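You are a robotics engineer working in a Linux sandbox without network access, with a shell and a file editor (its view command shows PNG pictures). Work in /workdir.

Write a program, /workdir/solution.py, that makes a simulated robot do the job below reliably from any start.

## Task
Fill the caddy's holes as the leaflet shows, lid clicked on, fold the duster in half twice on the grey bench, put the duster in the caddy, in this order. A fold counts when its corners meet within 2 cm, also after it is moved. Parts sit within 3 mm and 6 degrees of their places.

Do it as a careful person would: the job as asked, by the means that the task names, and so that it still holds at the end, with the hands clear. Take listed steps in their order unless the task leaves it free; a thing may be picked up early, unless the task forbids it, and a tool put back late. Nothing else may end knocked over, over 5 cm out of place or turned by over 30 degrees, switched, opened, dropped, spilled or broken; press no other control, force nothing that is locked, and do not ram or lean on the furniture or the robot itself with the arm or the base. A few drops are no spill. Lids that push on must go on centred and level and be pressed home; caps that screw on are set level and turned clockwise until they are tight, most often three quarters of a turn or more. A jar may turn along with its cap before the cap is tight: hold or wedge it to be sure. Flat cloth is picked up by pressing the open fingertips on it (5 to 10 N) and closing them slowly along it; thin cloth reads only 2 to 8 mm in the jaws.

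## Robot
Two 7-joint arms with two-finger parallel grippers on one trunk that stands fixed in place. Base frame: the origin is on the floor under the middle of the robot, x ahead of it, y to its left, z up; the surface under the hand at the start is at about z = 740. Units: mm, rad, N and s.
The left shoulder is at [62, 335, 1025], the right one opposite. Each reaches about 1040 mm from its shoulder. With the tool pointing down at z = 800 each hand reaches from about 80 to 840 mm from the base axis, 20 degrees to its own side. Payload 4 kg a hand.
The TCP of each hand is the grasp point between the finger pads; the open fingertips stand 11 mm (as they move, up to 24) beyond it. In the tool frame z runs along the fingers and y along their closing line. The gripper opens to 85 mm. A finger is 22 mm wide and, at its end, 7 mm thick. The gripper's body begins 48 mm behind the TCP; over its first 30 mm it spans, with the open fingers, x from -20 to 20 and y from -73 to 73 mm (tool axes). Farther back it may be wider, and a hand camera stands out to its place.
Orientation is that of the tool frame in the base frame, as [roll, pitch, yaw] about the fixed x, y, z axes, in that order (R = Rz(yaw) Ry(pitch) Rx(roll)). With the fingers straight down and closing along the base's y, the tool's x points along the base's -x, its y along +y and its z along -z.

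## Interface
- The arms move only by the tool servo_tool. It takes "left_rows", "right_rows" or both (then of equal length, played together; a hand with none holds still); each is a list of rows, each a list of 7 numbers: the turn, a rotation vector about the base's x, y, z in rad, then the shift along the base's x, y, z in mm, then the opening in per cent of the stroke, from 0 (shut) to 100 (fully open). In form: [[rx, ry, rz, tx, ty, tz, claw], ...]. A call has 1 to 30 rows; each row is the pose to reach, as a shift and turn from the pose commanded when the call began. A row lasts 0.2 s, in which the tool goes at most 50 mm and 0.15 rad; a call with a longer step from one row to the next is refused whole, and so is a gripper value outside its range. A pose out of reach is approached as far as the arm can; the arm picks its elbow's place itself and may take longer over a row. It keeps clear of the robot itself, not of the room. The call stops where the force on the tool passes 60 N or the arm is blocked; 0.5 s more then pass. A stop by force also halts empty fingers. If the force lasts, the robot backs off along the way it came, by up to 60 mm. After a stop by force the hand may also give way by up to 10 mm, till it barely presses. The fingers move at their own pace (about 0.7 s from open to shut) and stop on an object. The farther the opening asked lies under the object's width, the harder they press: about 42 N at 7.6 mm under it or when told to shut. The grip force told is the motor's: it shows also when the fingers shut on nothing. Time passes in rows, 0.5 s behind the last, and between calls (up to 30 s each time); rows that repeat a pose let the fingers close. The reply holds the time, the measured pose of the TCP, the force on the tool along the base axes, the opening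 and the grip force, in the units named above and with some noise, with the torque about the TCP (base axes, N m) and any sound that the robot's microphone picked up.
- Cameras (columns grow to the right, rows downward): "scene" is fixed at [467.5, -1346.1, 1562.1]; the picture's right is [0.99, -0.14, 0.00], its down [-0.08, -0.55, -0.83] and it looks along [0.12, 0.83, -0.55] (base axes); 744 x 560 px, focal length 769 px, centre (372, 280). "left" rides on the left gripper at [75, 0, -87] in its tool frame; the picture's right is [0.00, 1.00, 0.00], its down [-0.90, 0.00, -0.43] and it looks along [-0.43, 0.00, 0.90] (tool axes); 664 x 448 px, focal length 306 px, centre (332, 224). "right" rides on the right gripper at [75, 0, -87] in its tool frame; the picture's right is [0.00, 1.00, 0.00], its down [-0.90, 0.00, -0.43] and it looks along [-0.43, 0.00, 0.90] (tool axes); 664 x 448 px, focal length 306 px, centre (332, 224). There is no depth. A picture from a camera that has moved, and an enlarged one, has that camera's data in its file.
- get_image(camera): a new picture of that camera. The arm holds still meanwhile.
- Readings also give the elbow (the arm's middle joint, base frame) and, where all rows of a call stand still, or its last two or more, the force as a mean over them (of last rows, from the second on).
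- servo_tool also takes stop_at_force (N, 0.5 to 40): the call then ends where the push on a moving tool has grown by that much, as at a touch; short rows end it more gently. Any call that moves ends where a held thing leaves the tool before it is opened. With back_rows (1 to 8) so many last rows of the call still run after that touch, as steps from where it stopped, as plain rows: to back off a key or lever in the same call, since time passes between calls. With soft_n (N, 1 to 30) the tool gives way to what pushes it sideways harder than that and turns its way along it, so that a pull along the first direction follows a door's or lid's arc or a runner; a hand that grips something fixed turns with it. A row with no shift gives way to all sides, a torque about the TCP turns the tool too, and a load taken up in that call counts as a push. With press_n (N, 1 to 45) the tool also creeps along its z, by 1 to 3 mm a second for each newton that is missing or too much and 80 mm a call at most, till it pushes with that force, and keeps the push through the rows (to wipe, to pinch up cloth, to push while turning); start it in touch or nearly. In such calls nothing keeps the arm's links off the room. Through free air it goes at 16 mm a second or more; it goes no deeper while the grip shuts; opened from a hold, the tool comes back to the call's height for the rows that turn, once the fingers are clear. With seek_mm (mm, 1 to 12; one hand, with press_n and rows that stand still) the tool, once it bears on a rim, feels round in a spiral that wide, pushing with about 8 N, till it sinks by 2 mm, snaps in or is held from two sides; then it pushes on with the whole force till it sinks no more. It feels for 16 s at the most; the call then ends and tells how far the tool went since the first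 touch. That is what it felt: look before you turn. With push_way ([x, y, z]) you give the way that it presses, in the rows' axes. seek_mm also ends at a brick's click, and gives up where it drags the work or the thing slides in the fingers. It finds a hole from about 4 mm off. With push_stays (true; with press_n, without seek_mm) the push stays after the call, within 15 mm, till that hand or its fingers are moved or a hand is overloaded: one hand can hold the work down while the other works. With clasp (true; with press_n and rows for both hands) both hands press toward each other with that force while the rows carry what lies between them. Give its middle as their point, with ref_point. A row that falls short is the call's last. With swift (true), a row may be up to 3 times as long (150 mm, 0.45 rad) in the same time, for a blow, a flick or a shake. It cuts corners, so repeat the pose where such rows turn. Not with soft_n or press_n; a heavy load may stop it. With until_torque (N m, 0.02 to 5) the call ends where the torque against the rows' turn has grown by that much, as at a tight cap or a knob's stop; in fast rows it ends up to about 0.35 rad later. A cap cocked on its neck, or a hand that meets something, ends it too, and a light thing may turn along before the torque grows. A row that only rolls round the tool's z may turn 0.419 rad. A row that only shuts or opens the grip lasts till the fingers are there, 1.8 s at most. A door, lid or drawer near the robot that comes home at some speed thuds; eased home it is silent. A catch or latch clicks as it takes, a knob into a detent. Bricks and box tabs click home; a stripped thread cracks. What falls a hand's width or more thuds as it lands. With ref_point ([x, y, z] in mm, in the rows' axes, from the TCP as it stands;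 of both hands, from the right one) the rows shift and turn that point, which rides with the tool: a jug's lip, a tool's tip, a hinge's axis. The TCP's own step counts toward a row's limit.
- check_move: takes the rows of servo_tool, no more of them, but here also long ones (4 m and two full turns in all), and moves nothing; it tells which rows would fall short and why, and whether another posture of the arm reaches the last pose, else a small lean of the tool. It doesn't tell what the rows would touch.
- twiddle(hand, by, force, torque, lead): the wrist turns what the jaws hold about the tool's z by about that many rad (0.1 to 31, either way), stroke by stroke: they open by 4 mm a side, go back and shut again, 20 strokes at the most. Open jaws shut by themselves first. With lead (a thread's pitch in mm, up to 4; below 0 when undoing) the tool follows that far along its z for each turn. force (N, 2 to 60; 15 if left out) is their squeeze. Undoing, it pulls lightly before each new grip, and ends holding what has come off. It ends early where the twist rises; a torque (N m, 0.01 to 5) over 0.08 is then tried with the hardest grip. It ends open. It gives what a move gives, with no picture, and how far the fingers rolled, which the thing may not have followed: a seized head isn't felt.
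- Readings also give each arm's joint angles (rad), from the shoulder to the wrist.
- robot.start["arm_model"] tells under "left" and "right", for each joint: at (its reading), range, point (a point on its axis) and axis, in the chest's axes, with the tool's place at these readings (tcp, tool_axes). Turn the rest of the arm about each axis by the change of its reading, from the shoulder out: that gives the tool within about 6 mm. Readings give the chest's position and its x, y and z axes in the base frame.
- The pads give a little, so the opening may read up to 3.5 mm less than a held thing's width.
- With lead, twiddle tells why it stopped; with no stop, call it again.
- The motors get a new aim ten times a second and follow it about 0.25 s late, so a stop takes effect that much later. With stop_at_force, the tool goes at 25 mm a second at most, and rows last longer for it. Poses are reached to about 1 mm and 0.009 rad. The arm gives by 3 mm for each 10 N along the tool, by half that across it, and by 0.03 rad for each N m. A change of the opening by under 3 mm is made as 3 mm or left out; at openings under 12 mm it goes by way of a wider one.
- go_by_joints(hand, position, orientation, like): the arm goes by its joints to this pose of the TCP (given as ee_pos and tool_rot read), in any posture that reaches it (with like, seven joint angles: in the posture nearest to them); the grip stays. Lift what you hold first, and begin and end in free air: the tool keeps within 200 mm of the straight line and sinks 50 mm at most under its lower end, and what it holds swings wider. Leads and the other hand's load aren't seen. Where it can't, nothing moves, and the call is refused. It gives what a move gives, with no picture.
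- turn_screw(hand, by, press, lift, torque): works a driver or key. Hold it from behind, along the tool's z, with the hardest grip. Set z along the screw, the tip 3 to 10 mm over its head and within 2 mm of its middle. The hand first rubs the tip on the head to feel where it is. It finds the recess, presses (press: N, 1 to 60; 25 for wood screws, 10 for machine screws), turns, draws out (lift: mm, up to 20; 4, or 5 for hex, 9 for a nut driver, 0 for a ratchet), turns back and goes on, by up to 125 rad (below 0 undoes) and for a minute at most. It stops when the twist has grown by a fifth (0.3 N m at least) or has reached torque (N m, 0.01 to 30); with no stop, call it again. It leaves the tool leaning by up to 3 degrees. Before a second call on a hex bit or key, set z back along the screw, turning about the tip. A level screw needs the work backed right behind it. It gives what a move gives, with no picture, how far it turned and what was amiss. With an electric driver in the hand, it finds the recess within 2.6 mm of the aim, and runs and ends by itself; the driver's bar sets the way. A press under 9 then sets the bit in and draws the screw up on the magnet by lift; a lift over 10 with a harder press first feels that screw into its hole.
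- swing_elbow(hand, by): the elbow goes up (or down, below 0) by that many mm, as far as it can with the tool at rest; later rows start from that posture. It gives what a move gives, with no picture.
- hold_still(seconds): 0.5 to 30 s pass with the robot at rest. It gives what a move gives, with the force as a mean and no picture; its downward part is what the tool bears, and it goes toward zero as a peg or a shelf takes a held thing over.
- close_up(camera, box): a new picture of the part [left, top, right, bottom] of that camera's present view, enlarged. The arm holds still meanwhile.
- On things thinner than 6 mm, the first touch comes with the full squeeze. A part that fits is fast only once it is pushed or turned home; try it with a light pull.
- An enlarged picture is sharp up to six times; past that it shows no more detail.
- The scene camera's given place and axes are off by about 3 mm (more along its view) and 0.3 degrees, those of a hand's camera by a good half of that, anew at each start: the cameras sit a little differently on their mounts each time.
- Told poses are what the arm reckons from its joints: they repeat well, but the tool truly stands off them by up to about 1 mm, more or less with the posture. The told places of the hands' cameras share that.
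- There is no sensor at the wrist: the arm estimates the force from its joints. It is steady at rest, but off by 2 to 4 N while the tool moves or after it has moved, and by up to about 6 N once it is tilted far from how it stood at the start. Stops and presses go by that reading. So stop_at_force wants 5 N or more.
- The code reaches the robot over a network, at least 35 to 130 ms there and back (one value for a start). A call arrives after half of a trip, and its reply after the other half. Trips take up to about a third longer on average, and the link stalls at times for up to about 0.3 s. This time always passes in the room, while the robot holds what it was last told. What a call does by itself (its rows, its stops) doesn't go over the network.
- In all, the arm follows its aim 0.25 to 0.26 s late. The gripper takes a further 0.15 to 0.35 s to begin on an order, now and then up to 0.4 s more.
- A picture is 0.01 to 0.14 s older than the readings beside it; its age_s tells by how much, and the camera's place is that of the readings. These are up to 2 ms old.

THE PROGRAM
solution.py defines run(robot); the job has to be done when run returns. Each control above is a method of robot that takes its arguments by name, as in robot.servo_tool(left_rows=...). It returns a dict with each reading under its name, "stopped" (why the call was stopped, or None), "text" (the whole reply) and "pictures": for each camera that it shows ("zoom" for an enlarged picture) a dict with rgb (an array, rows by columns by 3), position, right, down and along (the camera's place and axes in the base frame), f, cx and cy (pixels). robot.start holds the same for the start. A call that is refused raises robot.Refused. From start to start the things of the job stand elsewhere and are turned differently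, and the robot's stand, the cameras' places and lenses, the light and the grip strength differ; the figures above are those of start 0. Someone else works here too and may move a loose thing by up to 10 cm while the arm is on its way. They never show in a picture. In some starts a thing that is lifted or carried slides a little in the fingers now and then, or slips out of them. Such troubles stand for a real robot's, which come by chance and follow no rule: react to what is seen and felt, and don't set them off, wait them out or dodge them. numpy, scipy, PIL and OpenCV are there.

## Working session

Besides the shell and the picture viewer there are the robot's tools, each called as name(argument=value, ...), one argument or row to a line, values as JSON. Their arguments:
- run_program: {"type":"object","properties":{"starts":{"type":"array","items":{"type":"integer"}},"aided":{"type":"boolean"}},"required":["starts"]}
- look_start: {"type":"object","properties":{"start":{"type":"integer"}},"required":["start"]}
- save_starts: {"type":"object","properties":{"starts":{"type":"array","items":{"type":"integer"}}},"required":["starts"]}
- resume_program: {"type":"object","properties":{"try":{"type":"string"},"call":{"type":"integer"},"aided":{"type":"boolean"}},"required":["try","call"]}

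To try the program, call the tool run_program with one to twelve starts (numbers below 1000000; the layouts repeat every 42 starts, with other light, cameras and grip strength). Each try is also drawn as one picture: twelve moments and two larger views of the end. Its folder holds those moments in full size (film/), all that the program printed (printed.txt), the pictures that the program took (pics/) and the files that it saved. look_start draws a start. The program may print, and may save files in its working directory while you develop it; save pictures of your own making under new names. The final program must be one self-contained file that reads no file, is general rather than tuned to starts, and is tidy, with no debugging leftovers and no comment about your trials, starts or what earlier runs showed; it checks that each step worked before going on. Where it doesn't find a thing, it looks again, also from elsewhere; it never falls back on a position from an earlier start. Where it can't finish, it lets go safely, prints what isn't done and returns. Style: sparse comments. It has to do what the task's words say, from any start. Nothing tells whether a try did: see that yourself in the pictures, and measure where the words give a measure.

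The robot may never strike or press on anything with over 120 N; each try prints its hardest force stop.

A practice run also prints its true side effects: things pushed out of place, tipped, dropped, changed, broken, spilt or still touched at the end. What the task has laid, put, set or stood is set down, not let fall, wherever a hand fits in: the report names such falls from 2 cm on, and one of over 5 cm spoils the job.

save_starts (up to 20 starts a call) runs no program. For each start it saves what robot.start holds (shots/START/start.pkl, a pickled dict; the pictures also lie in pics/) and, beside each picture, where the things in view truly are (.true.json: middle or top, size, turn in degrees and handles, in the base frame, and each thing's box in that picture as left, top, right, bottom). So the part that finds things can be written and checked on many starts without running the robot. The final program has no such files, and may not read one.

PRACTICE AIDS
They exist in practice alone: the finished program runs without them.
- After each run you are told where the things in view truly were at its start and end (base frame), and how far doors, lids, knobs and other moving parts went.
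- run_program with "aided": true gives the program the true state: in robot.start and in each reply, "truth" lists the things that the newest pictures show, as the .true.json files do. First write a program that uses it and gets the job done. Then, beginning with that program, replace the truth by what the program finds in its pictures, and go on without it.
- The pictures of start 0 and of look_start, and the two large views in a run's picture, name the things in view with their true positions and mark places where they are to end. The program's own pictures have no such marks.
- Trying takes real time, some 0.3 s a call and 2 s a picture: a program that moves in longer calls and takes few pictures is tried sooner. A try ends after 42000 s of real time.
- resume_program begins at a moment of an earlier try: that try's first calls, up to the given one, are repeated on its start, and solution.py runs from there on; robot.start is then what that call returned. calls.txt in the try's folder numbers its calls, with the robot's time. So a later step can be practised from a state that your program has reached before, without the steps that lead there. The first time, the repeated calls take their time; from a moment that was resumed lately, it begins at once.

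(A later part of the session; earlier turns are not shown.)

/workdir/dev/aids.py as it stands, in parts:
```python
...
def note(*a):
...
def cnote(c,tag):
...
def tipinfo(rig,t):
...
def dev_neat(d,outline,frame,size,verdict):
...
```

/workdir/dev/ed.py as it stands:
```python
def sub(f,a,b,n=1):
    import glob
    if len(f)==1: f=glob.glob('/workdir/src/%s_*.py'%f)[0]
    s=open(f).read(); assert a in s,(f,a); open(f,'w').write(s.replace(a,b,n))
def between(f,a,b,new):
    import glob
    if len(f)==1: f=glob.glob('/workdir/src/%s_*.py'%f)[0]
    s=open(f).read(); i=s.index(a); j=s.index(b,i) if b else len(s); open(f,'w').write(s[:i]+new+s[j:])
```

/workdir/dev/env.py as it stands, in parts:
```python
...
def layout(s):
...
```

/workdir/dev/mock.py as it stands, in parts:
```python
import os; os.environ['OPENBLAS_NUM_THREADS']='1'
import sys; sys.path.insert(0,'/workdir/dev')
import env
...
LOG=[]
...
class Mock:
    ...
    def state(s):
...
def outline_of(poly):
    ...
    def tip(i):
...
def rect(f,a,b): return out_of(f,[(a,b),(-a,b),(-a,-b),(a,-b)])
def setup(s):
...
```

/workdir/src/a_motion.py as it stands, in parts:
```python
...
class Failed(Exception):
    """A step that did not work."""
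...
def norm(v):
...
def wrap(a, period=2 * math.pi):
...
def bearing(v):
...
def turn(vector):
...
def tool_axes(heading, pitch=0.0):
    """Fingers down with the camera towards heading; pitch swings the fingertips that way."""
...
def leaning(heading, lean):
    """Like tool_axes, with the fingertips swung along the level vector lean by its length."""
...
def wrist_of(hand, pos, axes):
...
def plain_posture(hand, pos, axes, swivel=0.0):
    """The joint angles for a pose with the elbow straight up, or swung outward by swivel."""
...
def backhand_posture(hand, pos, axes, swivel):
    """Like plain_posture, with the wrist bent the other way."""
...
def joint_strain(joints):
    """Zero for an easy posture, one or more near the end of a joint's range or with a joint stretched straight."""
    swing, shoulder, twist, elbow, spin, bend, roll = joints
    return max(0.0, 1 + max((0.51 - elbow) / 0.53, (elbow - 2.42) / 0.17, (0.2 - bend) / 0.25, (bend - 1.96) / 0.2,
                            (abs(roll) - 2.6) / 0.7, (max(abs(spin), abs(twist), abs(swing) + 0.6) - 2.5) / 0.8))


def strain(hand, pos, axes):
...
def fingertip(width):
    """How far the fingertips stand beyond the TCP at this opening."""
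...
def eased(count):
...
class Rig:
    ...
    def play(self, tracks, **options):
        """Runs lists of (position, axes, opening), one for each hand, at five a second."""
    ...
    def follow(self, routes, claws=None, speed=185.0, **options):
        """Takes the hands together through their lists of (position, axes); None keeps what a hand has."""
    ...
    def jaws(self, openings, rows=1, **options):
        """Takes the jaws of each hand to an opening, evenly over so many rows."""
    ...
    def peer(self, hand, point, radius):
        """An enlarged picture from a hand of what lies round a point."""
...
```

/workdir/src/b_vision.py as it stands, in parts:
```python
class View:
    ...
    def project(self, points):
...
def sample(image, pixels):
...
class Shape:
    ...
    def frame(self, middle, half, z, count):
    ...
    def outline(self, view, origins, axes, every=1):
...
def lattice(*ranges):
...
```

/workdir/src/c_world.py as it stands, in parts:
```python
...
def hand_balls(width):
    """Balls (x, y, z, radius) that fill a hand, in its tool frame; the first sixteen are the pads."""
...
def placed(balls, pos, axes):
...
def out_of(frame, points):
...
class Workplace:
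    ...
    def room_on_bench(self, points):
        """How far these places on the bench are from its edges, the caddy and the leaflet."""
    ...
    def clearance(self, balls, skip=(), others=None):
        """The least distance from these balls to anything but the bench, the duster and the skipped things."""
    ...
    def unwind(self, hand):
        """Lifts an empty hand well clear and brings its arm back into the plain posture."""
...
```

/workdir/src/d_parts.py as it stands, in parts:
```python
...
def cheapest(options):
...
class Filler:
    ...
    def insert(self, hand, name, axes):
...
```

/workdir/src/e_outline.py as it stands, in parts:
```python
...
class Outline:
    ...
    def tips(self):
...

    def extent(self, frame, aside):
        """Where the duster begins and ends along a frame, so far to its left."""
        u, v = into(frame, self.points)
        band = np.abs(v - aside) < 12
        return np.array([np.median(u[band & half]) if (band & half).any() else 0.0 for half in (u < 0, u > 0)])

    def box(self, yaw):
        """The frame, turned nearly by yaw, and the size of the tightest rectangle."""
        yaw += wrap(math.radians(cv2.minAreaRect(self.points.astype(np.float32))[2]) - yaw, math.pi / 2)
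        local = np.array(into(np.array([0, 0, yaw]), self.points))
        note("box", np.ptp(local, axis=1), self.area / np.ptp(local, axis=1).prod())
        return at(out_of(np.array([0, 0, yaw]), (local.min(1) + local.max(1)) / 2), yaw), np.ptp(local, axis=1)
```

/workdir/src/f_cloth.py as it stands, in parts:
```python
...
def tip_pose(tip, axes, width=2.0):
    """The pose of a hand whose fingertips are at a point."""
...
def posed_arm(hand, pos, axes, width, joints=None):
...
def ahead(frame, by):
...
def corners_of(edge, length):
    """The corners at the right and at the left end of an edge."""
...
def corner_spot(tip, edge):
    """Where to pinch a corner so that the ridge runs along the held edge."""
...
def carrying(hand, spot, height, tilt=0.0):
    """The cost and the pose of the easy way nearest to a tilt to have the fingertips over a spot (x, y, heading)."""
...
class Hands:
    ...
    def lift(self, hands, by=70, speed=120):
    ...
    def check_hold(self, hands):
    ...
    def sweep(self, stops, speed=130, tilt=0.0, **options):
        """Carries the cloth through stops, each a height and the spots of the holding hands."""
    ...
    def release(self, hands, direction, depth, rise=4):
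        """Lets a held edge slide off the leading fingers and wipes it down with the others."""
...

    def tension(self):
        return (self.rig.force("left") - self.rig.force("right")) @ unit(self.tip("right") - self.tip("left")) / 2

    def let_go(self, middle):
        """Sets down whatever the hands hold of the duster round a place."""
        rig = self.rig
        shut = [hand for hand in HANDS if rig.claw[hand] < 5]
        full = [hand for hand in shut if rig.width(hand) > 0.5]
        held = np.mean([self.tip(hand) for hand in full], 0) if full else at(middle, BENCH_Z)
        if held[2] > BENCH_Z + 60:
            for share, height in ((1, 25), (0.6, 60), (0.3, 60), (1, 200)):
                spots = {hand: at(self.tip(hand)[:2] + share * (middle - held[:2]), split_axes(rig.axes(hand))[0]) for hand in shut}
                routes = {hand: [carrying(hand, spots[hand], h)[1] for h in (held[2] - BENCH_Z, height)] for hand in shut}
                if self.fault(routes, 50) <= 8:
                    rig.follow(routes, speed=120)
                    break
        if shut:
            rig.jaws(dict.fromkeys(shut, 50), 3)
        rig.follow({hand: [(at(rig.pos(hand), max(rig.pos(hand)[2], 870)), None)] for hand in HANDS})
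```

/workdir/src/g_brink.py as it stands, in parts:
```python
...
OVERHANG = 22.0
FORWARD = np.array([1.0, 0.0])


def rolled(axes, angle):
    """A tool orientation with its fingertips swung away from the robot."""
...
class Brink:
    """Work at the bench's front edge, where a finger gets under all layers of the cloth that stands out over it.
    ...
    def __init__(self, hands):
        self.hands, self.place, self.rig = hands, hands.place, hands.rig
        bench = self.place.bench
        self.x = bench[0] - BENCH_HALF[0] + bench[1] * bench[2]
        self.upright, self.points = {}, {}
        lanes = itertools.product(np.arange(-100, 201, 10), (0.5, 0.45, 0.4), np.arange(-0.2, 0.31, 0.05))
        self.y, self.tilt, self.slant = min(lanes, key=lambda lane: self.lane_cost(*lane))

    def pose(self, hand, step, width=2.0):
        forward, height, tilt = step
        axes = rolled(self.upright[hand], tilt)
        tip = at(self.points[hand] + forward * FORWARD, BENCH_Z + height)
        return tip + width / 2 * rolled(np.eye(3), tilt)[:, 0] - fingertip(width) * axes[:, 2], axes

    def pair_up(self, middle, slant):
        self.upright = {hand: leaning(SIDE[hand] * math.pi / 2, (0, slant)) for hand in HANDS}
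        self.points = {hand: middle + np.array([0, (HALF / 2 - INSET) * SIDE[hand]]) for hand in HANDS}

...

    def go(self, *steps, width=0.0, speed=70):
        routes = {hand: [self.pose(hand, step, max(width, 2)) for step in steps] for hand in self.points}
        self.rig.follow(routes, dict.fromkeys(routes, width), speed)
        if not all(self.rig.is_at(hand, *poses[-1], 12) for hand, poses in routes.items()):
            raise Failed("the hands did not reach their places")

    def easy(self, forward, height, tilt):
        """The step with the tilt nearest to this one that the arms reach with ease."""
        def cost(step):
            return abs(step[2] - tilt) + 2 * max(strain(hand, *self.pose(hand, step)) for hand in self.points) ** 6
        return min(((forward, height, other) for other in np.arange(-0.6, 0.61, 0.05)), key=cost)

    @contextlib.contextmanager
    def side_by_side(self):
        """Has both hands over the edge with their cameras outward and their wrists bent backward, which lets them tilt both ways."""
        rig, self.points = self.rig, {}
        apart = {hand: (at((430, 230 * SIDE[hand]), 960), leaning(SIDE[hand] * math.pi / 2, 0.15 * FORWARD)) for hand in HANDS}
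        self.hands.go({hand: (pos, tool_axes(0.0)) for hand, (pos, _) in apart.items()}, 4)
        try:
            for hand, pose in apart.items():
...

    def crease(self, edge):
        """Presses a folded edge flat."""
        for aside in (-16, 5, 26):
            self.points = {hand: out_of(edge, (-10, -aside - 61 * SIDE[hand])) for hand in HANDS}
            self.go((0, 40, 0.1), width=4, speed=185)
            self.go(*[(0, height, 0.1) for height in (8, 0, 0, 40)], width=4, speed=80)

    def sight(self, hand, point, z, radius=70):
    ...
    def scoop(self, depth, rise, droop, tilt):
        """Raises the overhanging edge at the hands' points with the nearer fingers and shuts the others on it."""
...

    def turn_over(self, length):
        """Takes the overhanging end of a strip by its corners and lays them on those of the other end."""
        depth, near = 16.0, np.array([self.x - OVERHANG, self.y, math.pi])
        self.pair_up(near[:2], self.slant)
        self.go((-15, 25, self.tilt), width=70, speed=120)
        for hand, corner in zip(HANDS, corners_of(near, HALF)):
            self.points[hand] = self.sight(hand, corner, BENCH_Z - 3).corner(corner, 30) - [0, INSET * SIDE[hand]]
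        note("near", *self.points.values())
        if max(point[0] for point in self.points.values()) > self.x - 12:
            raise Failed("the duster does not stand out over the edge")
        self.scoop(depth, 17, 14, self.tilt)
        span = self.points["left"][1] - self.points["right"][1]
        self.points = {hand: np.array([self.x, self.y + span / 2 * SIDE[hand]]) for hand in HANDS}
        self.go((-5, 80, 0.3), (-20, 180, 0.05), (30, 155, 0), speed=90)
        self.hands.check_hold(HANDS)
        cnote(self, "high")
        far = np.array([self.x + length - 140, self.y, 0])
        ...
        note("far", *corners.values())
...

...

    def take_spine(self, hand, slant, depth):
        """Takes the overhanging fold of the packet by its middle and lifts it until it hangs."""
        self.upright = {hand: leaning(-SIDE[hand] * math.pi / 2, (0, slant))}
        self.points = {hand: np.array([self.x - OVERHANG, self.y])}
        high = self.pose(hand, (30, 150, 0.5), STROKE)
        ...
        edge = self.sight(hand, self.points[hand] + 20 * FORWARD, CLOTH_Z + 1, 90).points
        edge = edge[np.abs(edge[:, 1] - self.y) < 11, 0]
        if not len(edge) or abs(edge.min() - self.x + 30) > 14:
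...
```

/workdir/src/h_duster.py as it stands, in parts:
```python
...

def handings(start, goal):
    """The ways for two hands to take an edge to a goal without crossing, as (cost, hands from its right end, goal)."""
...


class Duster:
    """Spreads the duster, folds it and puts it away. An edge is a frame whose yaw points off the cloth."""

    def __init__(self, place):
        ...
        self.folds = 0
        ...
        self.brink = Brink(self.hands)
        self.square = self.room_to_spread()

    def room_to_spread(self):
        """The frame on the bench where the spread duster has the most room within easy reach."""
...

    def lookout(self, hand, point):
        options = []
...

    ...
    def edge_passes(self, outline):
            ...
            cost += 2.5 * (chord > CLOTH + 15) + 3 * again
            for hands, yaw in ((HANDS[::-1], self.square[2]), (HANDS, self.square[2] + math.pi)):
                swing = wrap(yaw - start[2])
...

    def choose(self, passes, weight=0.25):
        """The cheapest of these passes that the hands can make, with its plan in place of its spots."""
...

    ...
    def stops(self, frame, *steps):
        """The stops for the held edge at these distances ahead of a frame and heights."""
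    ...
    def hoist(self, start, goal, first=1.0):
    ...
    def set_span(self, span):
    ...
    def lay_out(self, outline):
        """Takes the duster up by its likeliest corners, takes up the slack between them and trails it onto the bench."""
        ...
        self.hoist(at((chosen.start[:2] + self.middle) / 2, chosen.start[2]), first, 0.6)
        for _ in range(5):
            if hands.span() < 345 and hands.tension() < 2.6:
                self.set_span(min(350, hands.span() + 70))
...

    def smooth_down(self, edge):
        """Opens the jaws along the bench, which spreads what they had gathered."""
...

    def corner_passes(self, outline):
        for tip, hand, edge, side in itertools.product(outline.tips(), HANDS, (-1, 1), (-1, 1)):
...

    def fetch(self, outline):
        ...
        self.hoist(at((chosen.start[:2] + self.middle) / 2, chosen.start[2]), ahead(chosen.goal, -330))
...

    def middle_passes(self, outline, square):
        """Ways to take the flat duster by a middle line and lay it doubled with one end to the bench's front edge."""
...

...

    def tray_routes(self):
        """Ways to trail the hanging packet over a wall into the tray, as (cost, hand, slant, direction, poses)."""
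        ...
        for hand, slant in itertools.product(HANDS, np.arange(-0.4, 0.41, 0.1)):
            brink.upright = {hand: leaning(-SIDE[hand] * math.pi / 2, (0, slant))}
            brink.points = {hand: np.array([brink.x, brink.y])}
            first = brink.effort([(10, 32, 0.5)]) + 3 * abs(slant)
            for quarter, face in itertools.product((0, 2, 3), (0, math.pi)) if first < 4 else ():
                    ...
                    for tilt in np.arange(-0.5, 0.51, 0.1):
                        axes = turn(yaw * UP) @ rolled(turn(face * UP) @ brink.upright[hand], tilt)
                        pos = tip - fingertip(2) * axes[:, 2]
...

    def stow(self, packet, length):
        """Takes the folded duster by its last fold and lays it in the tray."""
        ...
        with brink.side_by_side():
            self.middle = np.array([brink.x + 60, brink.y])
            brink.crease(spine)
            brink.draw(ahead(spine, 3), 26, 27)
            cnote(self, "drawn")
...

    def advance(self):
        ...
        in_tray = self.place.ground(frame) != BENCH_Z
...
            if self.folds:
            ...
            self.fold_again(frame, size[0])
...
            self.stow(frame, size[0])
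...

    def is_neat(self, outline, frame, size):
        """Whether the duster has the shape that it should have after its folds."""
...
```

```bash
cd /workdir && cat > tmp/e1.py <<'EOF'
import sys; sys.path.insert(0,'/workdir/dev')
from ed import *
sub('g','''FORWARD = np.array([1.0, 0.0])
''','''DEPTH = 16.0
FORWARD = np.array([1.0, 0.0])
Lane = collections.namedtuple("Lane", "cost y width tilt upright")
''')
between('g','''        lanes = itertools.product(np.arange(-100, 201''','''    def pose(self''','''        self.wide, self.narrow = (cheapest(self.lanes(width)) for width in (CLOTH, HALF))
        self.lane = self.narrow

    def sight_rim(self, views):
        """Takes the edge's exact place from the light rim along it."""
        xs, found = self.place.bench[0] - BENCH_HALF[0] + np.arange(-14, 20, 0.25), []
        for view in views:
            pixels = view.project(lattice(xs, np.arange(-200, 260, 10), [BENCH_Z]).reshape(len(xs), -1, 3))
            tones = sample(view.tones, pixels)[:, (sample(view.open, pixels) > 0.9).all(0)]
            if tones.shape[1] > 15:
                light = np.median(tones[..., 0] + tones[..., 2], 1)
                ridge = light[12:-12] - np.maximum(light[:-24], light[24:])
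                found += [xs[12 + ridge.argmax()] - 3.5] * bool(ridge.max() > 0.08)
        if len(found) == len(views):
            self.x = np.mean(found)

''')
between('g','''    def pair_up(self''','''    def go(self''','''    def effort(self, hand, point, upright, step):
        """The cost of a step for a hand that stands so at this point, and the balls that it fills."""
        self.points, self.upright = {hand: np.array(point)}, {hand: upright}
        pose = self.pose(hand, step)
        worst, balls = strain(hand, *pose), placed(hand_balls(70), *pose)
        return 50 * worst if worst > 1.1 else worst ** 4 + max(0, 15 - self.place.clearance(balls)) / 4, balls

    def lanes(self, width):
        """The places along the edge where both hands can take cloth of this width; cameras face inward where they fit."""
        for y, tilt in itertools.product(np.arange(-160, 241, 10), (0.5, 0.45, 0.4, 0.35)):
            room = self.place.room_on_bench(lattice(np.linspace(40, CLOTH, 7), np.linspace(-width, width, 4) / 2) + [self.x, y]).min()
            cost = 12 * (0.5 - tilt) + abs(y) / 300 + (max(0, 35 - room) / (18 if width == HALF else 30)) ** 2
            options = {hand: [] for hand in HANDS}
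            for hand, slant in itertools.product(HANDS, np.arange(-0.5, 0.51, 0.05)) if cost < 8 else ():
                upright = leaning(SIDE[hand] * math.copysign(math.pi / 2, 200 - width), (0, slant))
                effort, balls = self.effort(hand, (self.x, y + (width / 2 - INSET) * SIDE[hand]), upright, (-7, 5, tilt))
                options[hand] += [(effort + 2 * abs(slant), upright, balls)] * bool(effort < 4)
            for left, right in sorted(itertools.product(*options.values()), key=lambda pair: pair[0][0] + pair[1][0]):
                if gap(left[2], right[2]) > 14:
                    yield Lane(cost + left[0] + right[0], y, width, tilt, {"left": left[1], "right": right[1]})
                    break

    def pair_up(self, span=None):
        self.upright, span = self.lane.upright, span or self.lane.width - 2 * INSET
        self.points = {hand: np.array([self.x, self.lane.y + span / 2 * SIDE[hand]]) for hand in HANDS}

''')
between('g','''    @contextlib.contextmanager''','''    def crease(self''','''    def face_to_face(self):
        """Brings the hands over the wide lane with their elbows out."""
        self.lane = self.wide
        self.pair_up()
        step = self.easy(40, 110, 0.2)
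        self.hands.go({hand: (self.pose(hand, step)[0], tool_axes(-SIDE[hand])) for hand in HANDS}, 4)
        self.go(step, width=4, speed=185)
        for hand in HANDS:
            self.rig.unwind(hand, *self.pose(hand, step), plain_posture(hand, *self.pose(hand, step), 0.45))

    @contextlib.contextmanager
    def side_by_side(self):
        """Has the hands over the narrow lane with their wrists bent backward, which lets them tilt both ways there."""
        rig, self.lane = self.rig, self.narrow
        apart = {hand: (at((430, 230 * SIDE[hand]), 960), leaning(SIDE[hand] * math.pi / 2, 0.15 * FORWARD)) for hand in HANDS}
        self.hands.go({hand: (pos, tool_axes(0.0)) for hand, (pos, _) in apart.items()}, 4)
        try:
            for hand, pose in apart.items():
                rig.unwind(hand, *pose, backhand_posture(hand, *pose, np.interp(self.x, (265, 365), (0.8, 0.55))))
            self.pair_up()
            self.go(self.easy(40, 110, 0.2), width=4, speed=185)
            yield
        finally:
            if rig.claw["left"] == 0:
                with contextlib.suppress(Failed):
                    self.pair_up()
                    self.go(self.easy(60, 120, 0.2), self.easy(200, 30, 0))
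                rig.jaws(dict.fromkeys(HANDS, 40), 3)
            rig.follow({hand: [(at(rig.pos(hand), max(rig.pos(hand)[2], 860)), None), pose] for hand, pose in apart.items()})
            for hand, (pos, _) in apart.items():
                rig.unwind(hand, pos, tool_axes(0.0))

    def draw(self, corners, inset, overhang, stretch=0.0):
        """Slides the cloth with the shut fingertips until these corners of it stand out over the edge."""
        rig, line = self.rig, corners["left"] - corners["right"]
        start = np.array([*np.mean(list(corners.values()), 0), wrap(bearing(line) - math.pi / 2), norm(line)])
        goal = np.array([self.x - overhang, self.lane.y, 0, np.clip(self.lane.width - 4, norm(line), norm(line) + stretch)])

        def poses(frame, height):
            spin, reach = turn(frame[2] * UP), frame[3] / 2 - 16
            return {hand: tip_pose(at(out_of(frame, (inset, reach * SIDE[hand])), BENCH_Z + height),
                                   spin @ turn([-SIDE[hand] * max(0, 62 - reach) / 335, 0, 0]) @ rolled(axes, 0.15))
                    for hand, axes in self.lane.upright.items()}
        rig.follow({hand: [(at(rig.pos(hand), max(rig.pos(hand)[2], pos[2])), None), (pos, axes)]
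                    for hand, (pos, axes) in poses(start, 45).items()}, dict.fromkeys(HANDS, 4))
        for height, speed in ((12, 80), (4, 14)):
            rig.follow({hand: [pose] for hand, pose in poses(start, height).items()}, speed=speed)
        rig.jaws(dict.fromkeys(HANDS, 4), **LIGHT_PRESS)
        sunk = {hand: rig.pos(hand)[2] - pos[2] for hand, (pos, _) in poses(start, 4).items()}
        rows = [poses(start + t * (goal - start), 4) for t in [*eased(3 + int(norm((goal - start) * [1, 1, 250, 1]) / 9)), 1]]
        rig.play({hand: [(row[hand][0] + sunk[hand] * UP, row[hand][1], 4) for row in rows] for hand in HANDS}, **LIGHT_PRESS)
        self.hands.lift(HANDS, 40)

''')
sub('g','''        for aside in (-16, 5, 26):''','''        self.pair_up()
        for aside in (-16, 5, 26):''')
between('g','''    def turn_over(self''','''    def take_spine(self''','''    def take_edge(self, corners):
        """Draws two corners of the cloth out over the edge and takes them by their faces."""
        lane = self.lane
        for _ in range(3):
            self.draw(corners, 50, OVERHANG, 30)
            cnote(self, "drawn")
            self.pair_up()
            self.go((-15 - OVERHANG, 25, lane.tilt), width=70, speed=120)
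            near = corners_of(np.array([self.x - OVERHANG, lane.y, math.pi]), lane.width)
            corners = {hand: self.sight(hand, corner, BENCH_Z - 3).corner(corner, 40) for hand, corner in zip(HANDS, near)}
            note("near", self.x, *corners.values())
            if all(abs(self.x - OVERHANG - x) < 7 for x, _ in corners.values()):
                break
        else:
            raise Failed("the duster does not stand out over the edge")
        self.points = {hand: corner - [0, INSET * SIDE[hand]] for hand, corner in corners.items()}
        self.scoop(DEPTH, 17, 14, lane.tilt)
        self.pair_up(self.points["left"][1] - self.points["right"][1])
        self.go((-5, 80, 0.3), (-20, 180, 0.05), (30, 155, 0), speed=90)
        self.hands.check_hold(HANDS)
        cnote(self, "high")

    def lay_on(self, length, leader):
        """Lays the held end of a strip on its other end, the leading hand's corner most exactly."""
        span, far = self.points["left"][1] - self.points["right"][1], np.array([self.x + length - 140, self.lane.y, 0])
        corners = {hand: self.sight(hand, corner, CLOTH_Z, 90).corner(corner, 55) for hand, corner in zip(HANDS[::-1], corners_of(far, HALF))}
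        note("far", *corners.values())
        side = corners[leader][1] - INSET * SIDE[leader]
        self.points = {hand: np.array([corners[hand][0] - DEPTH - 13, side + (hand != leader) * span * SIDE[hand]]) for hand in HANDS}
        tilt = self.easy(25, 40, -0.6)[2]
        self.go(self.easy(-65, 110, -0.3), (-20, 55, tilt), (0, 20, tilt))
        dev_held(self.hands)
        self.hands.release(HANDS, FORWARD, DEPTH)

''')
sub('g','''        self.points = {hand: np.array([self.x - OVERHANG, self.y])}''','''        self.points = {hand: np.array([self.x - OVERHANG, self.narrow.y])}''')
sub('g','''edge[:, 1] - self.y)''','''edge[:, 1] - self.narrow.y)''')

between('h','''def handings(''','''class Duster''','')
between('h','''        self.square = self.room_to_spread()''','''    def lookout(''','''        self.square = np.array([max(self.brink.x + 30, 290) + HALF, self.brink.wide.y, 0.0])

''')
between('h','''            for hands, yaw in ((HANDS[::-1], self.square''','''    def choose(''','''            for hands, flip in ((HANDS[::-1], 0), (HANDS, math.pi)):
                yaw = wrap(start[2] + flip)
                spots = {hand: corner_spot(tip, start[2]) for hand, tip in zip(hands, (first, second))}
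                if abs(yaw) < 1.9:
                    yield Pass(cost + 0.1 * yaw ** 2, spots, at(start, yaw), ahead(self.square, HALF - 65))

''')
between('h','''        for _ in range(5):
            if hands.span()''','''    def corner_passes(''','''        wanted = CLOTH - 48 if outline.area > 0.6 * CLOTH ** 2 and hands.span() < 290 else 340
        if hands.span() < wanted - 5:
            self.set_span(wanted)
            hands.sweep(self.stops(first, (0, self.length + 35)), 20, stop_at_force=5)
            self.set_span(hands.span() - 8 * bool(self.rig.state["stopped"]))
        note("span", wanted, hands.span())
        hands.sweep(self.stops(chosen.goal, (-self.length - DRAG, self.length + 8), (-rest - 0.3 * DRAG, rest), (-22, 45), (0, 32)), 100)
        self.set_down(chosen.goal)

    def set_down(self, edge):
        self.middle = self.square[:2]
        self.released = [self.hands.tip(hand)[:2] for hand in self.hold]
        self.hands.release(self.hold, way(edge[2]), 10)

''')
sub('h','''        self.hands.sweep(self.stops(chosen.goal, (-320, 340), (-22, 25), (0, 4)), 100)
        self.smooth_down(chosen.goal)''','''        self.hands.sweep(self.stops(chosen.goal, (-320, 340), (-22, 45), (0, 32)), 100)
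        self.set_down(chosen.goal)''')
between('h','''    def middle_passes(''','''    def tray_routes(''','''    def near_corners(self, outline):
        """The corners of an edge that lies straight and flat along the bench's front, if there is one."""
        for left, right in itertools.permutations(outline.tips(), 2):
            line = left.point - right.point
            skew = abs(wrap(left.outward - bearing(line) - math.pi / 4)) + abs(wrap(right.outward - bearing(line) - 3 * math.pi / 4))
            if abs(wrap(bearing(line) - math.pi / 2)) < 0.35 and abs(norm(line) - CLOTH + 5) < 16 and skew < 0.6:
                note("near edge", norm(line), left.doubt, right.doubt, skew, tipinfo(self.rig, left.point), tipinfo(self.rig, right.point))
                if max(left.doubt, right.doubt) < 2.2 and norm((left.point + right.point) / 2 - ahead(self.square, -HALF)[:2]) < 120:
                    return {"left": left.point, "right": right.point}
        return None

    def side_edges(self):
        """Places for the open edge of the doubled duster that leave one end of it to the bench's front, with their costs."""
        brink = self.brink
        for back, aside, yaw, side, flip in itertools.product((15, 60), (-60, 0, 60, 120), (-0.25, 0, 0.25), (1, -1), (1, -1)):
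            strip = ahead(np.array([brink.x + back + 100 * abs(yaw), brink.narrow.y + aside, yaw]), HALF)
            edge = ahead(strip + [0, 0, side * math.pi / 2], HALF / 2)
            held = at(edge, yaw + flip * side * math.pi / 2)
            room = self.place.room_on_bench(out_of(edge, lattice(np.linspace(-HALF, 65, 4), np.linspace(-HALF, HALF, 5)))).min()
            cost = back / 200 + abs(aside) / 200 + 3 * abs(yaw) + (max(0, 14 - room) / 14) ** 2
            for height, spots in self.stops(held, (55 * flip, self.length + 10), (-190 * flip, 180), (0, 20)) if cost < 4 else ():
                poses = {hand: carrying(hand, spot, height) for hand, spot in spots.items()}
                cost += sum(effort / 2 + max(0, 10 - self.place.clearance(posed_arm(hand, *pose, 26))) / 4 for hand, (effort, pose) in poses.items())
            yield cost + 9 * (room < -14), edge, held, flip

    def fold(self, corners):
        """Hangs the duster by its near corners, trails the lower half onto the bench and lays the held corners on the others."""
        hands, brink = self.hands, self.brink
        brink.face_to_face()
        self.middle, self.released = np.array([brink.x + 130, brink.wide.y]), []
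        brink.take_edge(corners)
        start, self.length = at((hands.tip("left") + hands.tip("right")) / 2, 0), CLOTH - DEPTH
        self.hold = {hand: np.array([0, hands.span() / 2, -math.pi / 2]) * SIDE[hand] for hand in HANDS}
        cost, edge, held, flip = cheapest(self.side_edges())
        note("X fold", cost, edge, flip)
        self.hoist(ahead(start, 60), ahead(held, 55 * flip))
        cnote(self, "hang")
        steps = (55, self.length + 10), (25, self.length - 40), (-130, 200), (-182, 180), (-135, 155)
        hands.sweep(self.stops(held, *[(by * flip, height) for by, height in steps]), 90)
        self.middle, forward = ahead(edge, -HALF / 2)[:2], way(edge[2])
        cnote(self, "trailed")
        ends = [brink.sight(hand, corner, CLOTH_Z, 90).corner(corner, 60) for hand, corner in zip(HANDS[::-flip], corners_of(edge, CLOTH))]
        note("far", *ends, norm(ends[1] - ends[0]))
        held = at(np.mean(ends, 0), held[2] + wrap(bearing(ends[1] - ends[0]) - math.pi / 2 - edge[2]))
        hands.sweep(self.stops(held, *[((by - DEPTH - 13) * flip, height) for by, height in ((-50, 100), (-20, 55), (0, 20))]), 70, -0.55 * forward)
        self.folds, self.open_side = 1, "left" if forward[1] > 0 else "right"
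        dev_held(hands)
        hands.release(HANDS, forward, DEPTH)

    def fold_again(self, corners, length):
        with self.brink.side_by_side():
            self.middle = np.array([self.brink.x + 110, self.brink.narrow.y])
            self.brink.take_edge(corners)
            self.brink.lay_on(length, self.open_side)
            self.folds = 2

''')
sub('h','''            brink.upright = {hand: leaning(-SIDE[hand] * math.pi / 2, (0, slant))}
            brink.points = {hand: np.array([brink.x, brink.y])}
            first = brink.effort([(10, 32, 0.5)]) + 3 * abs(slant)''','''            upright = leaning(-SIDE[hand] * math.pi / 2, (0, slant))
            first = 2 * brink.effort(hand, (brink.x, brink.narrow.y), upright, (10, 32, 0.5))[0] + 3 * abs(slant)''')
sub('h','@ brink.upright[hand], tilt)','@ upright, tilt)')
sub('h','''    def stow(self, packet, length):''','''    def stow(self, packet, length):''')
sub('h','''np.array([brink.x + 60, brink.y])''','''np.array([brink.x + 60, brink.narrow.y])''')
sub('h','''brink.draw(ahead(spine, 3), 26, 27)''','''brink.draw({hand: corner[:2] for hand, corner in zip(HANDS, corners_of(ahead(spine, 3), HALF))}, 26, 27)''')
between('h','''        if not self.is_neat(close''','''        elif not in_tray:''','''        if self.folds == 0 and not in_tray:
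            corners = self.near_corners(wide)
            dev_neat(self, close, frame, size, bool(corners))
            self.fold(corners) if corners else self.lay_out(wide)
        elif not self.is_neat(close, frame, size):
            closed = [(-1, -1), (1, -1), (-1, 1)][:self.folds + 1]
            self.tried = 2 * [out_of(frame, size / 2 * (u, v * SIDE[self.open_side])) for u, v in closed] * (not in_tray)
            self.folds = 0
            (self.fetch if in_tray else self.lay_out)(wide)
        elif self.folds == 1:
            near = corners_of(ahead(frame + [0, 0, math.pi], size[0] / 2), size[1])
            self.fold_again({hand: close.corner(corner, 60) for hand, corner in zip(HANDS, near)}, size[0])
''')
between('f','''    def tension(self''','''    def let_go(self''','')
between('e','''    def extent(self''','''    def box(self''','')
EOF
python3 tmp/e1.py; cat >> dev/aids.py <<'EOF'
def dev_held(h):
    for hd in HANDS: h.rig.peer(hd,h.tip(hd),50)
    cnote(h,'HELD %s %s'%(h.tip('left'),h.tip('right')))
EOF
cat > tmp/m1.py <<'EOF'
import sys; sys.path.insert(0,'/workdir/dev')
from mock import *
import time
env.dev_held=lambda *a:None
class FO:
    def __init__(s,p): s.points=np.array([p[:2]-[25,0]])
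    def corner(s,c,w): return c[:2]
def one(s):
    t0=time.time(); p,d=setup(s); stage='lay'; t1=time.time()-t0; b=d.brink; r=p.rig.robot; W=[]
    b.sight=lambda h,p,*a:FO(p)
    def nx(): W.append(r.worst); r.worst=0; d.hands.go({hand: d.lookout(hand, d.middle) for hand in HANDS}, STROKE)
    try:
        o=outline_of(rect(d.square,156,156)); d.middle=d.square[:2]; nx(); d.lay_out(o); stage='fold1'; nx()
        d.fold(d.near_corners(o)); stage='fold2'; nx()
        d.fold_again({h:d.middle+[-156,78*SIDE[h]] for h in HANDS},312); stage='stow'; nx()
        d.stow(np.array([b.x+100,b.narrow.y,0]),156); stage='ok'; nx()
    except Failed as e: stage+=' '+str(e)+' '+' | '.join([l for l in LOG if 'FAULT' in l or 'ROUTE' in l][-2:])
    X=[l[7:] for l in LOG if l.startswith('X')][:1]
    L=lambda l:'%.1f y%d t%.2f s%s'%(l.cost,l.y,l.tilt,','.join('%.2f'%a[1,2] for a in l.upright.values()))
    return '%d E%d W %s N %s %s %s w%s %.0fs'%(s,b.x,L(b.wide),L(b.narrow),X,stage,np.array(W[1:]),t1)+''.join('@  '+l for l in LOG if l.startswith('HARD') and len(sys.argv)>1)
if __name__=='__main__':
    import multiprocessing as mp
    for r in mp.Pool(2).imap(one,[int(a) for a in sys.argv[1:]] or range(42)): print('\n'.join(' '.join(l.split())[:260] for l in r.split('@')))
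EOF
python3 tmp/m1.py
```

```text
0 E415 W 0.7 y0 t0.50 s0.15,-0.15 N 0.7 y10 t0.50 s-0.05,0.10 ['2.65 [625.4 167. 1.3] 1'] ok w[1. 0.9 1.2 1. ] 2smultiprocessing.pool.RemoteTraceback: 
"""
Traceback (most recent call last):
  File "/workdir/tmp/m1.py", line 9, in one
    t0=time.time(); p,d=setup(s); stage='lay'; t1=time.time()-t0; b=d.brink; r=p.rig.robot; W=[]
                        ~~~~~^^^
  File "/workdir/dev/mock.py", line 46, in setup
    p=layout(s); p.rig=Rig(Mock()); p.heap=np.array(p.box)[:,:2]; d=Duster(p); p.heap=np.zeros((0,2)); LOG.clear(); p.seek_caddy=lambda:None; return p,d
                                                                    ~~~~~~^^^
  File "/workdir/src/h_duster.py", line 17, in __init__
    self.brink = Brink(self.hands)
                 ~~~~~^^^^^^^^^^^^
  File "/workdir/src/g_brink.py", line 24, in __init__
    self.wide, self.narrow = (cheapest(self.lanes(width)) for width in (CLOTH, HALF))
    ^^^^^^^^^^^^^^^^^^^^^^
  File "/workdir/src/g_brink.py", line 24, in <genexpr>
    self.wide, self.narrow = (cheapest(self.lanes(width)) for width in (CLOTH, HALF))
                              ~~~~~~~~^^^^^^^^^^^^^^^^^^^
  File "/workdir/src/d_parts.py", line 25, in cheapest
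    return min(options, key=lambda option: option[0])
ValueError: min() iterable argument is empty
"""

The above exception was the direct cause of the following exception:

Traceback (most recent call last):
  File "/workdir/tmp/m1.py", line 23, in <module>
    for r in mp.Pool(2).imap(one,[int(a) for a in sys.argv[1:]] or range(42)): print('\n'.join(' '.join(l.split())[:260] for l in r.split('@')))
             ~~~~~~~~~~~~~~~^^^^^^^^^^^^^^^^^^^^^^^^^^^^^^^^^^^^^^^^^^^^^^^^^
ValueError: min() iterable argument is empty
```

```bash
cd /workdir && cat > tmp/m4.py <<'EOF'
import sys; sys.path.insert(0,'/workdir/dev')
from mock import *
def one(s):
    p=layout(s); b=Brink.__new__(Brink); b.place=p; b.x=p.bench[0]-360
    L=lambda l:'%.1f y%d t%.2f s%s room%d'%(l.cost,l.y,l.tilt,','.join('%.2f'%a[1,2] for a in l.upright.values()),p.room_on_bench(lattice(np.linspace(40,290,7),np.linspace(-156,156,5))+[b.x,l.y]).min())
    ls=sorted(b.lanes(CLOTH),key=lambda l:l.cost)
    return '%d E%d %s'%(s,b.x,L(ls[0]) if ls else [int(p.room_on_bench(lattice(np.linspace(40,290,7),np.linspace(-156,156,5))+[b.x,y]).min()) for y in (0,40,80,120,160,200)]) if not ls or ls[0].cost>1.5 else ''
import multiprocessing as mp
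print('\n'.join(filter(None,mp.Pool(2).map(one,range(42)))))
p=layout(3); b=Brink.__new__(Brink); b.place=p; b.x=215
for t in (.35,.4):
  for sl in (.15,.2,.25,.3):
    r=[b.effort(h,(215,142*SIDE[h]),leaning(-SIDE[h]*math.pi/2,(0,sl*SIDE[h])),(-7,5,t)) for h in HANDS]; print(t,sl,r[0][0],gap(r[0][1],r[1][1]))
EOF
python3 tmp/m4.py
```

```text
1 E215 [-27, -5, 25, 40, 40, 40]
3 E215 [10, 40, 40, 40, 40, 40]
5 E315 2.3 y70 t0.50 s0.43,-0.05 room40
6 E315 2.3 y70 t0.50 s0.43,-0.05 room40
7 E265 4.2 y80 t0.45 s0.48,-0.00 room40
9 E215 [-19, 20, 40, 40, 40, 40]
10 E315 2.3 y70 t0.50 s0.43,-0.05 room40
12 E265 4.2 y80 t0.45 s0.48,-0.00 room40
16 E315 2.3 y70 t0.50 s0.43,-0.05 room40
17 E315 2.3 y70 t0.50 s0.43,-0.05 room39
18 E215 [40, 40, 40, 40, 40, 40]
19 E265 4.2 y80 t0.45 s0.48,-0.00 room40
20 E365 1.8 y100 t0.50 s0.48,-0.00 room15
21 E315 2.3 y70 t0.50 s0.43,-0.05 room40
22 E365 1.9 y100 t0.50 s0.48,-0.00 room14
23 E315 2.3 y70 t0.50 s0.43,-0.05 room40
24 E365 3.8 y240 t0.40 s-0.48,-0.00 room40
27 E315 2.3 y70 t0.50 s0.43,-0.05 room40
29 E265 4.2 y80 t0.45 s0.48,-0.00 room40
31 E265 5.8 y90 t0.35 s0.48,-0.00 room6
32 E265 4.2 y80 t0.45 s0.48,-0.00 room40
34 E315 2.3 y-70 t0.50 s0.05,-0.43 room40
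36 E315 4.5 y-100 t0.45 s-0.00,-0.48 room-1
37 E315 2.3 y70 t0.50 s0.43,-0.05 room40
38 E315 2.3 y70 t0.50 s0.43,-0.05 room40
39 E215 [40, 40, 40, 40, 40, 40]
0.35 0.15 83.36071427017404 43.44826040770391
0.35 0.2 68.33482378691343 32.8663013978468
0.35 0.25 1.3079281996300298 6.4289706342064505
0.35 0.3 0.3611390173997846 -25.772036319647242
0.4 0.15 85.69286014017945 43.448260407703884
0.4 0.2 70.48949455409976 32.86630139784677
0.4 0.25 55.47196439156964 6.428970634206422
0.4 0.3 0.9974394238790008 -25.77203631964727
```

```bash
cd /workdir && cat > tmp/m4.py <<'EOF'
import sys; sys.path.insert(0,'/workdir/dev')
from mock import *
np.set_printoptions(precision=2)
p=layout(3); b=Brink.__new__(Brink); b.place=p
for E,t in ((215,.35),(215,.4),(265,.4),(315,.45),(365,.45)):
  for sl in (.1,.15,.2,.25):
    h='left'; b.effort(h,(E,142),leaning(-math.pi/2,(0,sl)),(-7,5,t)); q=b.pose(h,(-7,5,t))
    print(E,t,sl,'%.2f'%strain(h,*q),int(norm(wrist_of(h,*q))),plain_posture(h,*q),plain_posture(h,*q,0.5))
EOF
python3 tmp/m4.py
```

```text
215 0.35 0.1 1.97 226 [ 1.41  0.6   0.    2.59  1.57  0.36 -1.43] [ 0.87  0.75 -0.77  2.59  1.5   0.85 -1.47]
215 0.35 0.15 1.67 242 [ 1.42  0.61  0.    2.53  1.31  0.38 -1.19] [ 0.88  0.75 -0.77  2.53  1.4   0.87 -1.37]
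215 0.35 0.2 1.37 258 [ 1.43  0.62  0.    2.48  1.1   0.42 -0.99] [ 0.88  0.76 -0.76  2.48  1.31  0.89 -1.28]
215 0.35 0.25 1.07 274 [ 1.43  0.64  0.    2.43  0.94  0.47 -0.83] [ 0.9   0.78 -0.75  2.43  1.22  0.91 -1.2 ]
215 0.4 0.1 2.02 223 [ 1.48  0.63  0.    2.59  1.6   0.41 -1.55] [ 0.95  0.77 -0.75  2.59  1.51  0.9  -1.56]
215 0.4 0.15 1.71 240 [ 1.49  0.63  0.    2.54  1.36  0.42 -1.31] [ 0.95  0.77 -0.75  2.54  1.41  0.91 -1.46]
215 0.4 0.2 1.41 256 [ 1.49  0.64  0.    2.49  1.16  0.45 -1.12] [ 0.96  0.78 -0.74  2.49  1.32  0.92 -1.37]
215 0.4 0.25 1.11 272 [ 1.49  0.66  0.    2.44  1.    0.49 -0.96] [ 0.96  0.8  -0.73  2.44  1.24  0.95 -1.29]
265 0.4 0.1 1.84 233 [ 1.27  0.63  0.    2.56  1.73  0.42 -1.46] [ 0.73  0.77 -0.76  2.56  1.59  0.91 -1.39]
265 0.4 0.15 1.54 249 [ 1.28  0.63  0.    2.51  1.5   0.43 -1.24] [ 0.75  0.77 -0.75  2.51  1.49  0.92 -1.3 ]
265 0.4 0.2 1.24 265 [ 1.3   0.65  0.    2.46  1.29  0.45 -1.05] [ 0.77  0.78 -0.74  2.46  1.4   0.94 -1.22]
265 0.4 0.25 0.95 280 [ 1.31  0.66  0.    2.41  1.13  0.49 -0.9 ] [ 0.78  0.8  -0.73  2.41  1.32  0.97 -1.15]
315 0.45 0.1 1.61 245 [ 1.13  0.65  0.    2.52  1.86  0.47 -1.45] [ 0.61  0.79 -0.74  2.52  1.68  0.96 -1.3 ]
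315 0.45 0.15 1.32 260 [ 1.15  0.66  0.    2.48  1.64  0.47 -1.26] [ 0.63  0.8  -0.73  2.48  1.58  0.97 -1.23]
315 0.45 0.2 1.04 276 [ 1.17  0.67  0.    2.43  1.45  0.49 -1.09] [ 0.66  0.81 -0.72  2.43  1.5   0.99 -1.16]
315 0.45 0.25 0.75 291 [ 1.19  0.69  0.    2.38  1.29  0.53 -0.94] [ 0.68  0.82 -0.71  2.38  1.42  1.02 -1.1 ]
365 0.45 0.1 1.14 270 [ 0.96  0.65  0.    2.44  1.87  0.45 -1.27] [ 0.44  0.79 -0.74  2.44  1.72  0.93 -1.1 ]
365 0.45 0.15 0.88 284 [ 0.99  0.66  0.    2.4   1.66  0.46 -1.1 ] [ 0.47  0.8  -0.73  2.4   1.63  0.96 -1.04]
365 0.45 0.2 0.61 299 [ 1.02  0.68  0.    2.35  1.48  0.49 -0.95] [ 0.5   0.81 -0.72  2.35  1.54  0.99 -0.99]
365 0.45 0.25 0.33 313 [ 1.04  0.69  0.    2.31  1.32  0.53 -0.82] [ 0.54  0.83 -0.71  2.31  1.47  1.02 -0.94]
```

```bash
cd /workdir && cat > tmp/e1.py <<'EOF'
import sys; sys.path.insert(0,'/workdir/dev')
from ed import *
sub('a','(elbow - 2.42) / 0.17','(elbow - 2.46) / 0.14')
sub('g','np.arange(-0.5, 0.51, 0.05)) if cost < 8','np.arange(-0.6, 0.61, 0.025)) if cost < 6')
sub('g','np.arange(-160, 241, 10)','np.arange(-160, 241, 20)')
sub('g','effort + 2 * abs(slant), upright','effort + abs(slant) + 5 * slant ** 2, upright')
sub('g','''            cost = 12 * (0.5 - tilt) + abs(y) / 300 + (max(0, 35 - room) / (18 if width == HALF else 30)) ** 2''','''            cost = 12 * (0.5 - tilt) + abs(y) / 300 + (max(0, (35 if width == HALF else 15) - room) / 18) ** 2''')
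sub('g','np.linspace(40, CLOTH, 7), np.linspace(-width, width, 4) / 2','np.linspace(40, CLOTH - 10, 7), np.linspace(-width, width, 5) / 2')
EOF
python3 tmp/e1.py; python3 tmp/m1.py
```

```text
0 E415 W 0.4 y0 t0.50 s0.10,-0.10 N 0.5 y0 t0.50 s-0.07,0.07 ['2.71 [625.4 157. 1.3] 1'] ok w[1. 0.9 1.2 1. ] 2smultiprocessing.pool.RemoteTraceback: 
"""
Traceback (most recent call last):
  File "/workdir/tmp/m1.py", line 9, in one
    t0=time.time(); p,d=setup(s); stage='lay'; t1=time.time()-t0; b=d.brink; r=p.rig.robot; W=[]
                        ~~~~~^^^
  File "/workdir/dev/mock.py", line 46, in setup
    p=layout(s); p.rig=Rig(Mock()); p.heap=np.array(p.box)[:,:2]; d=Duster(p); p.heap=np.zeros((0,2)); LOG.clear(); p.seek_caddy=lambda:None; return p,d
                                                                    ~~~~~~^^^
  File "/workdir/src/h_duster.py", line 17, in __init__
    self.brink = Brink(self.hands)
                 ~~~~~^^^^^^^^^^^^
  File "/workdir/src/g_brink.py", line 24, in __init__
    self.wide, self.narrow = (cheapest(self.lanes(width)) for width in (CLOTH, HALF))
    ^^^^^^^^^^^^^^^^^^^^^^
  File "/workdir/src/g_brink.py", line 24, in <genexpr>
    self.wide, self.narrow = (cheapest(self.lanes(width)) for width in (CLOTH, HALF))
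                              ~~~~~~~~^^^^^^^^^^^^^^^^^^^
  File "/workdir/src/d_parts.py", line 25, in cheapest
    return min(options, key=lambda option: option[0])
ValueError: min() iterable argument is empty
"""

The above exception was the direct cause of the following exception:

Traceback (most recent call last):
  File "/workdir/tmp/m1.py", line 23, in <module>
    for r in mp.Pool(2).imap(one,[int(a) for a in sys.argv[1:]] or range(42)): print('\n'.join(' '.join(l.split())[:260] for l in r.split('@')))
             ~~~~~~~~~~~~~~~^^^^^^^^^^^^^^^^^^^^^^^^^^^^^^^^^^^^^^^^^^^^^^^^^
ValueError: min() iterable argument is empty
```

```bash
cd /workdir && cat > tmp/e1.py <<'EOF'
import sys; sys.path.insert(0,'/workdir/dev')
from ed import *
between('g','''            for hand, slant in itertools.product(HANDS, np.arange(-0.6''','''            for left, right in sorted''','''            for hand, wrist in itertools.product(HANDS, np.arange(-176, 600, 12)) if cost < 6 else ():
                tip = y + (width / 2 - INSET) * SIDE[hand]
                if abs(tip - wrist * SIDE[hand]) < 200:
                    slant = math.asin((tip - wrist * SIDE[hand]) / (WRIST_TO_TCP + fingertip(2)))
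                    upright = leaning(SIDE[hand] * math.copysign(math.pi / 2, 200 - width), (0, slant))
                    effort, balls = self.effort(hand, (self.x, tip), upright, (-7, 5, tilt))
                    options[hand] += [(effort + abs(slant) + 5 * slant ** 2, upright, balls)] * bool(effort < 4)
''')
EOF
python3 tmp/e1.py; python3 tmp/m1.py 2>&1 | tail -45
```

```text
0 E415 W 0.4 y0 t0.50 s0.09,-0.09 N 0.9 y0 t0.50 s-0.07,0.11 ['2.71 [625.4 157. 1.3] 1'] ok w[1. 0.9 1.2 1. ] 2s
multiprocessing.pool.RemoteTraceback: 
"""
Traceback (most recent call last):
  File "/workdir/tmp/m1.py", line 9, in one
    t0=time.time(); p,d=setup(s); stage='lay'; t1=time.time()-t0; b=d.brink; r=p.rig.robot; W=[]
                        ~~~~~^^^
  File "/workdir/dev/mock.py", line 46, in setup
    p=layout(s); p.rig=Rig(Mock()); p.heap=np.array(p.box)[:,:2]; d=Duster(p); p.heap=np.zeros((0,2)); LOG.clear(); p.seek_caddy=lambda:None; return p,d
                                                                    ~~~~~~^^^
  File "/workdir/src/h_duster.py", line 17, in __init__
    self.brink = Brink(self.hands)
                 ~~~~~^^^^^^^^^^^^
  File "/workdir/src/g_brink.py", line 24, in __init__
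    self.wide, self.narrow = (cheapest(self.lanes(width)) for width in (CLOTH, HALF))
    ^^^^^^^^^^^^^^^^^^^^^^
  File "/workdir/src/g_brink.py", line 24, in <genexpr>
    self.wide, self.narrow = (cheapest(self.lanes(width)) for width in (CLOTH, HALF))
                              ~~~~~~~~^^^^^^^^^^^^^^^^^^^
  File "/workdir/src/d_parts.py", line 25, in cheapest
    return min(options, key=lambda option: option[0])
ValueError: min() iterable argument is empty
"""

The above exception was the direct cause of the following exception:

Traceback (most recent call last):
  File "/workdir/tmp/m1.py", line 23, in <module>
    for r in mp.Pool(2).imap(one,[int(a) for a in sys.argv[1:]] or range(42)): print('\n'.join(' '.join(l.split())[:260] for l in r.split('@')))
             ~~~~~~~~~~~~~~~^^^^^^^^^^^^^^^^^^^^^^^^^^^^^^^^^^^^^^^^^^^^^^^^^
ValueError: min() iterable argument is empty
```

```bash
cd /workdir && cat > tmp/m4.py <<'EOF'
import sys; sys.path.insert(0,'/workdir/dev')
from mock import *
np.set_printoptions(precision=2)
p=layout(3); b=Brink.__new__(Brink); b.place=p
for t in (.35,.4):
 for y in (0,40,60,80):
  for w in (58,64):
    R=[];S=[]
    for h in HANDS:
        tip=y+142*SIDE[h]; sl=math.asin((tip-w*SIDE[h])/334)
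        R.append(b.effort(h,(215,tip),leaning(-SIDE[h]*math.pi/2,(0,sl)),(-7,5,t))); q=b.pose(h,(-7,5,t)); S.append('%.2f %s %s'%(strain(h,*q),(wrist_of(h,*q)+SHOULDER[h]).astype(int),plain_posture(h,*q)[3:]))
    print(t,y,w,*S,int(gap(R[0][1],R[1][1])))
EOF
python3 tmp/m4.py
```

```text
0.35 0 58 0.77 [  98   57 1049] [ 2.43  0.93  0.47 -0.82] 0.77 [  98  -57 1049] [ 2.43  0.93  0.47 -0.82] 3
0.35 0 64 0.90 [  97   63 1050] [ 2.45  0.98  0.45 -0.87] 0.90 [  97  -63 1050] [ 2.45  0.98  0.45 -0.87] 15
0.35 40 58 0.77 [ 102   57 1036] [ 2.43  0.83  0.53 -0.73] 0.76 [  95  -57 1056] [ 2.43  1.1   0.41 -0.97] 5
0.35 40 64 0.91 [ 101   63 1038] [ 2.45  0.87  0.51 -0.77] 0.89 [  95  -63 1057] [ 2.45  1.17  0.39 -1.04] 17
0.35 60 58 0.77 [ 105   57 1028] [ 2.43  0.79  0.56 -0.7 ] 0.76 [  94  -57 1058] [ 2.43  1.21  0.38 -1.08] 7
0.35 60 64 0.90 [ 104   63 1031] [ 2.45  0.83  0.54 -0.74] 0.89 [  94  -63 1058] [ 2.44  1.3   0.37 -1.16] 19
0.35 80 58 0.75 [ 109   57 1018] [ 2.43  0.76  0.59 -0.68] 0.76 [  94  -57 1059] [ 2.43  1.36  0.36 -1.21] 11
0.35 80 64 0.89 [ 108   63 1021] [ 2.44  0.79  0.57 -0.71] 0.89 [  94  -64 1059] [ 2.44  1.45  0.35 -1.31] 21
0.4 0 58 0.90 [  82   57 1043] [ 2.43  0.99  0.49 -0.95] 0.90 [  82  -57 1043] [ 2.43  0.99  0.49 -0.95] 3
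0.4 0 64 0.95 [  82   63 1044] [ 2.45  1.04  0.48 -1.  ] 0.95 [  82  -63 1044] [ 2.45  1.04  0.48 -1.  ] 15
0.4 40 58 0.83 [  88   57 1031] [ 2.43  0.87  0.55 -0.85] 0.94 [  79  -57 1050] [ 2.43  1.16  0.44 -1.1 ] 5
0.4 40 64 0.95 [  87   63 1033] [ 2.45  0.91  0.53 -0.89] 0.94 [  79  -63 1051] [ 2.45  1.23  0.43 -1.17] 17
0.4 60 58 0.81 [  91   57 1023] [ 2.43  0.83  0.57 -0.81] 0.95 [  79  -57 1052] [ 2.43  1.28  0.42 -1.2 ] 7
0.4 60 64 0.95 [  90   63 1025] [ 2.45  0.87  0.55 -0.85] 0.94 [  78  -63 1052] [ 2.45  1.35  0.41 -1.28] 19
0.4 80 58 0.79 [  95   57 1013] [ 2.43  0.79  0.6  -0.78] 0.95 [  78  -57 1053] [ 2.43  1.41  0.41 -1.33] 11
0.4 80 64 0.94 [  94   63 1016] [ 2.45  0.83  0.58 -0.82] 0.94 [  78  -64 1053] [ 2.45  1.5   0.4  -1.41] 21
```

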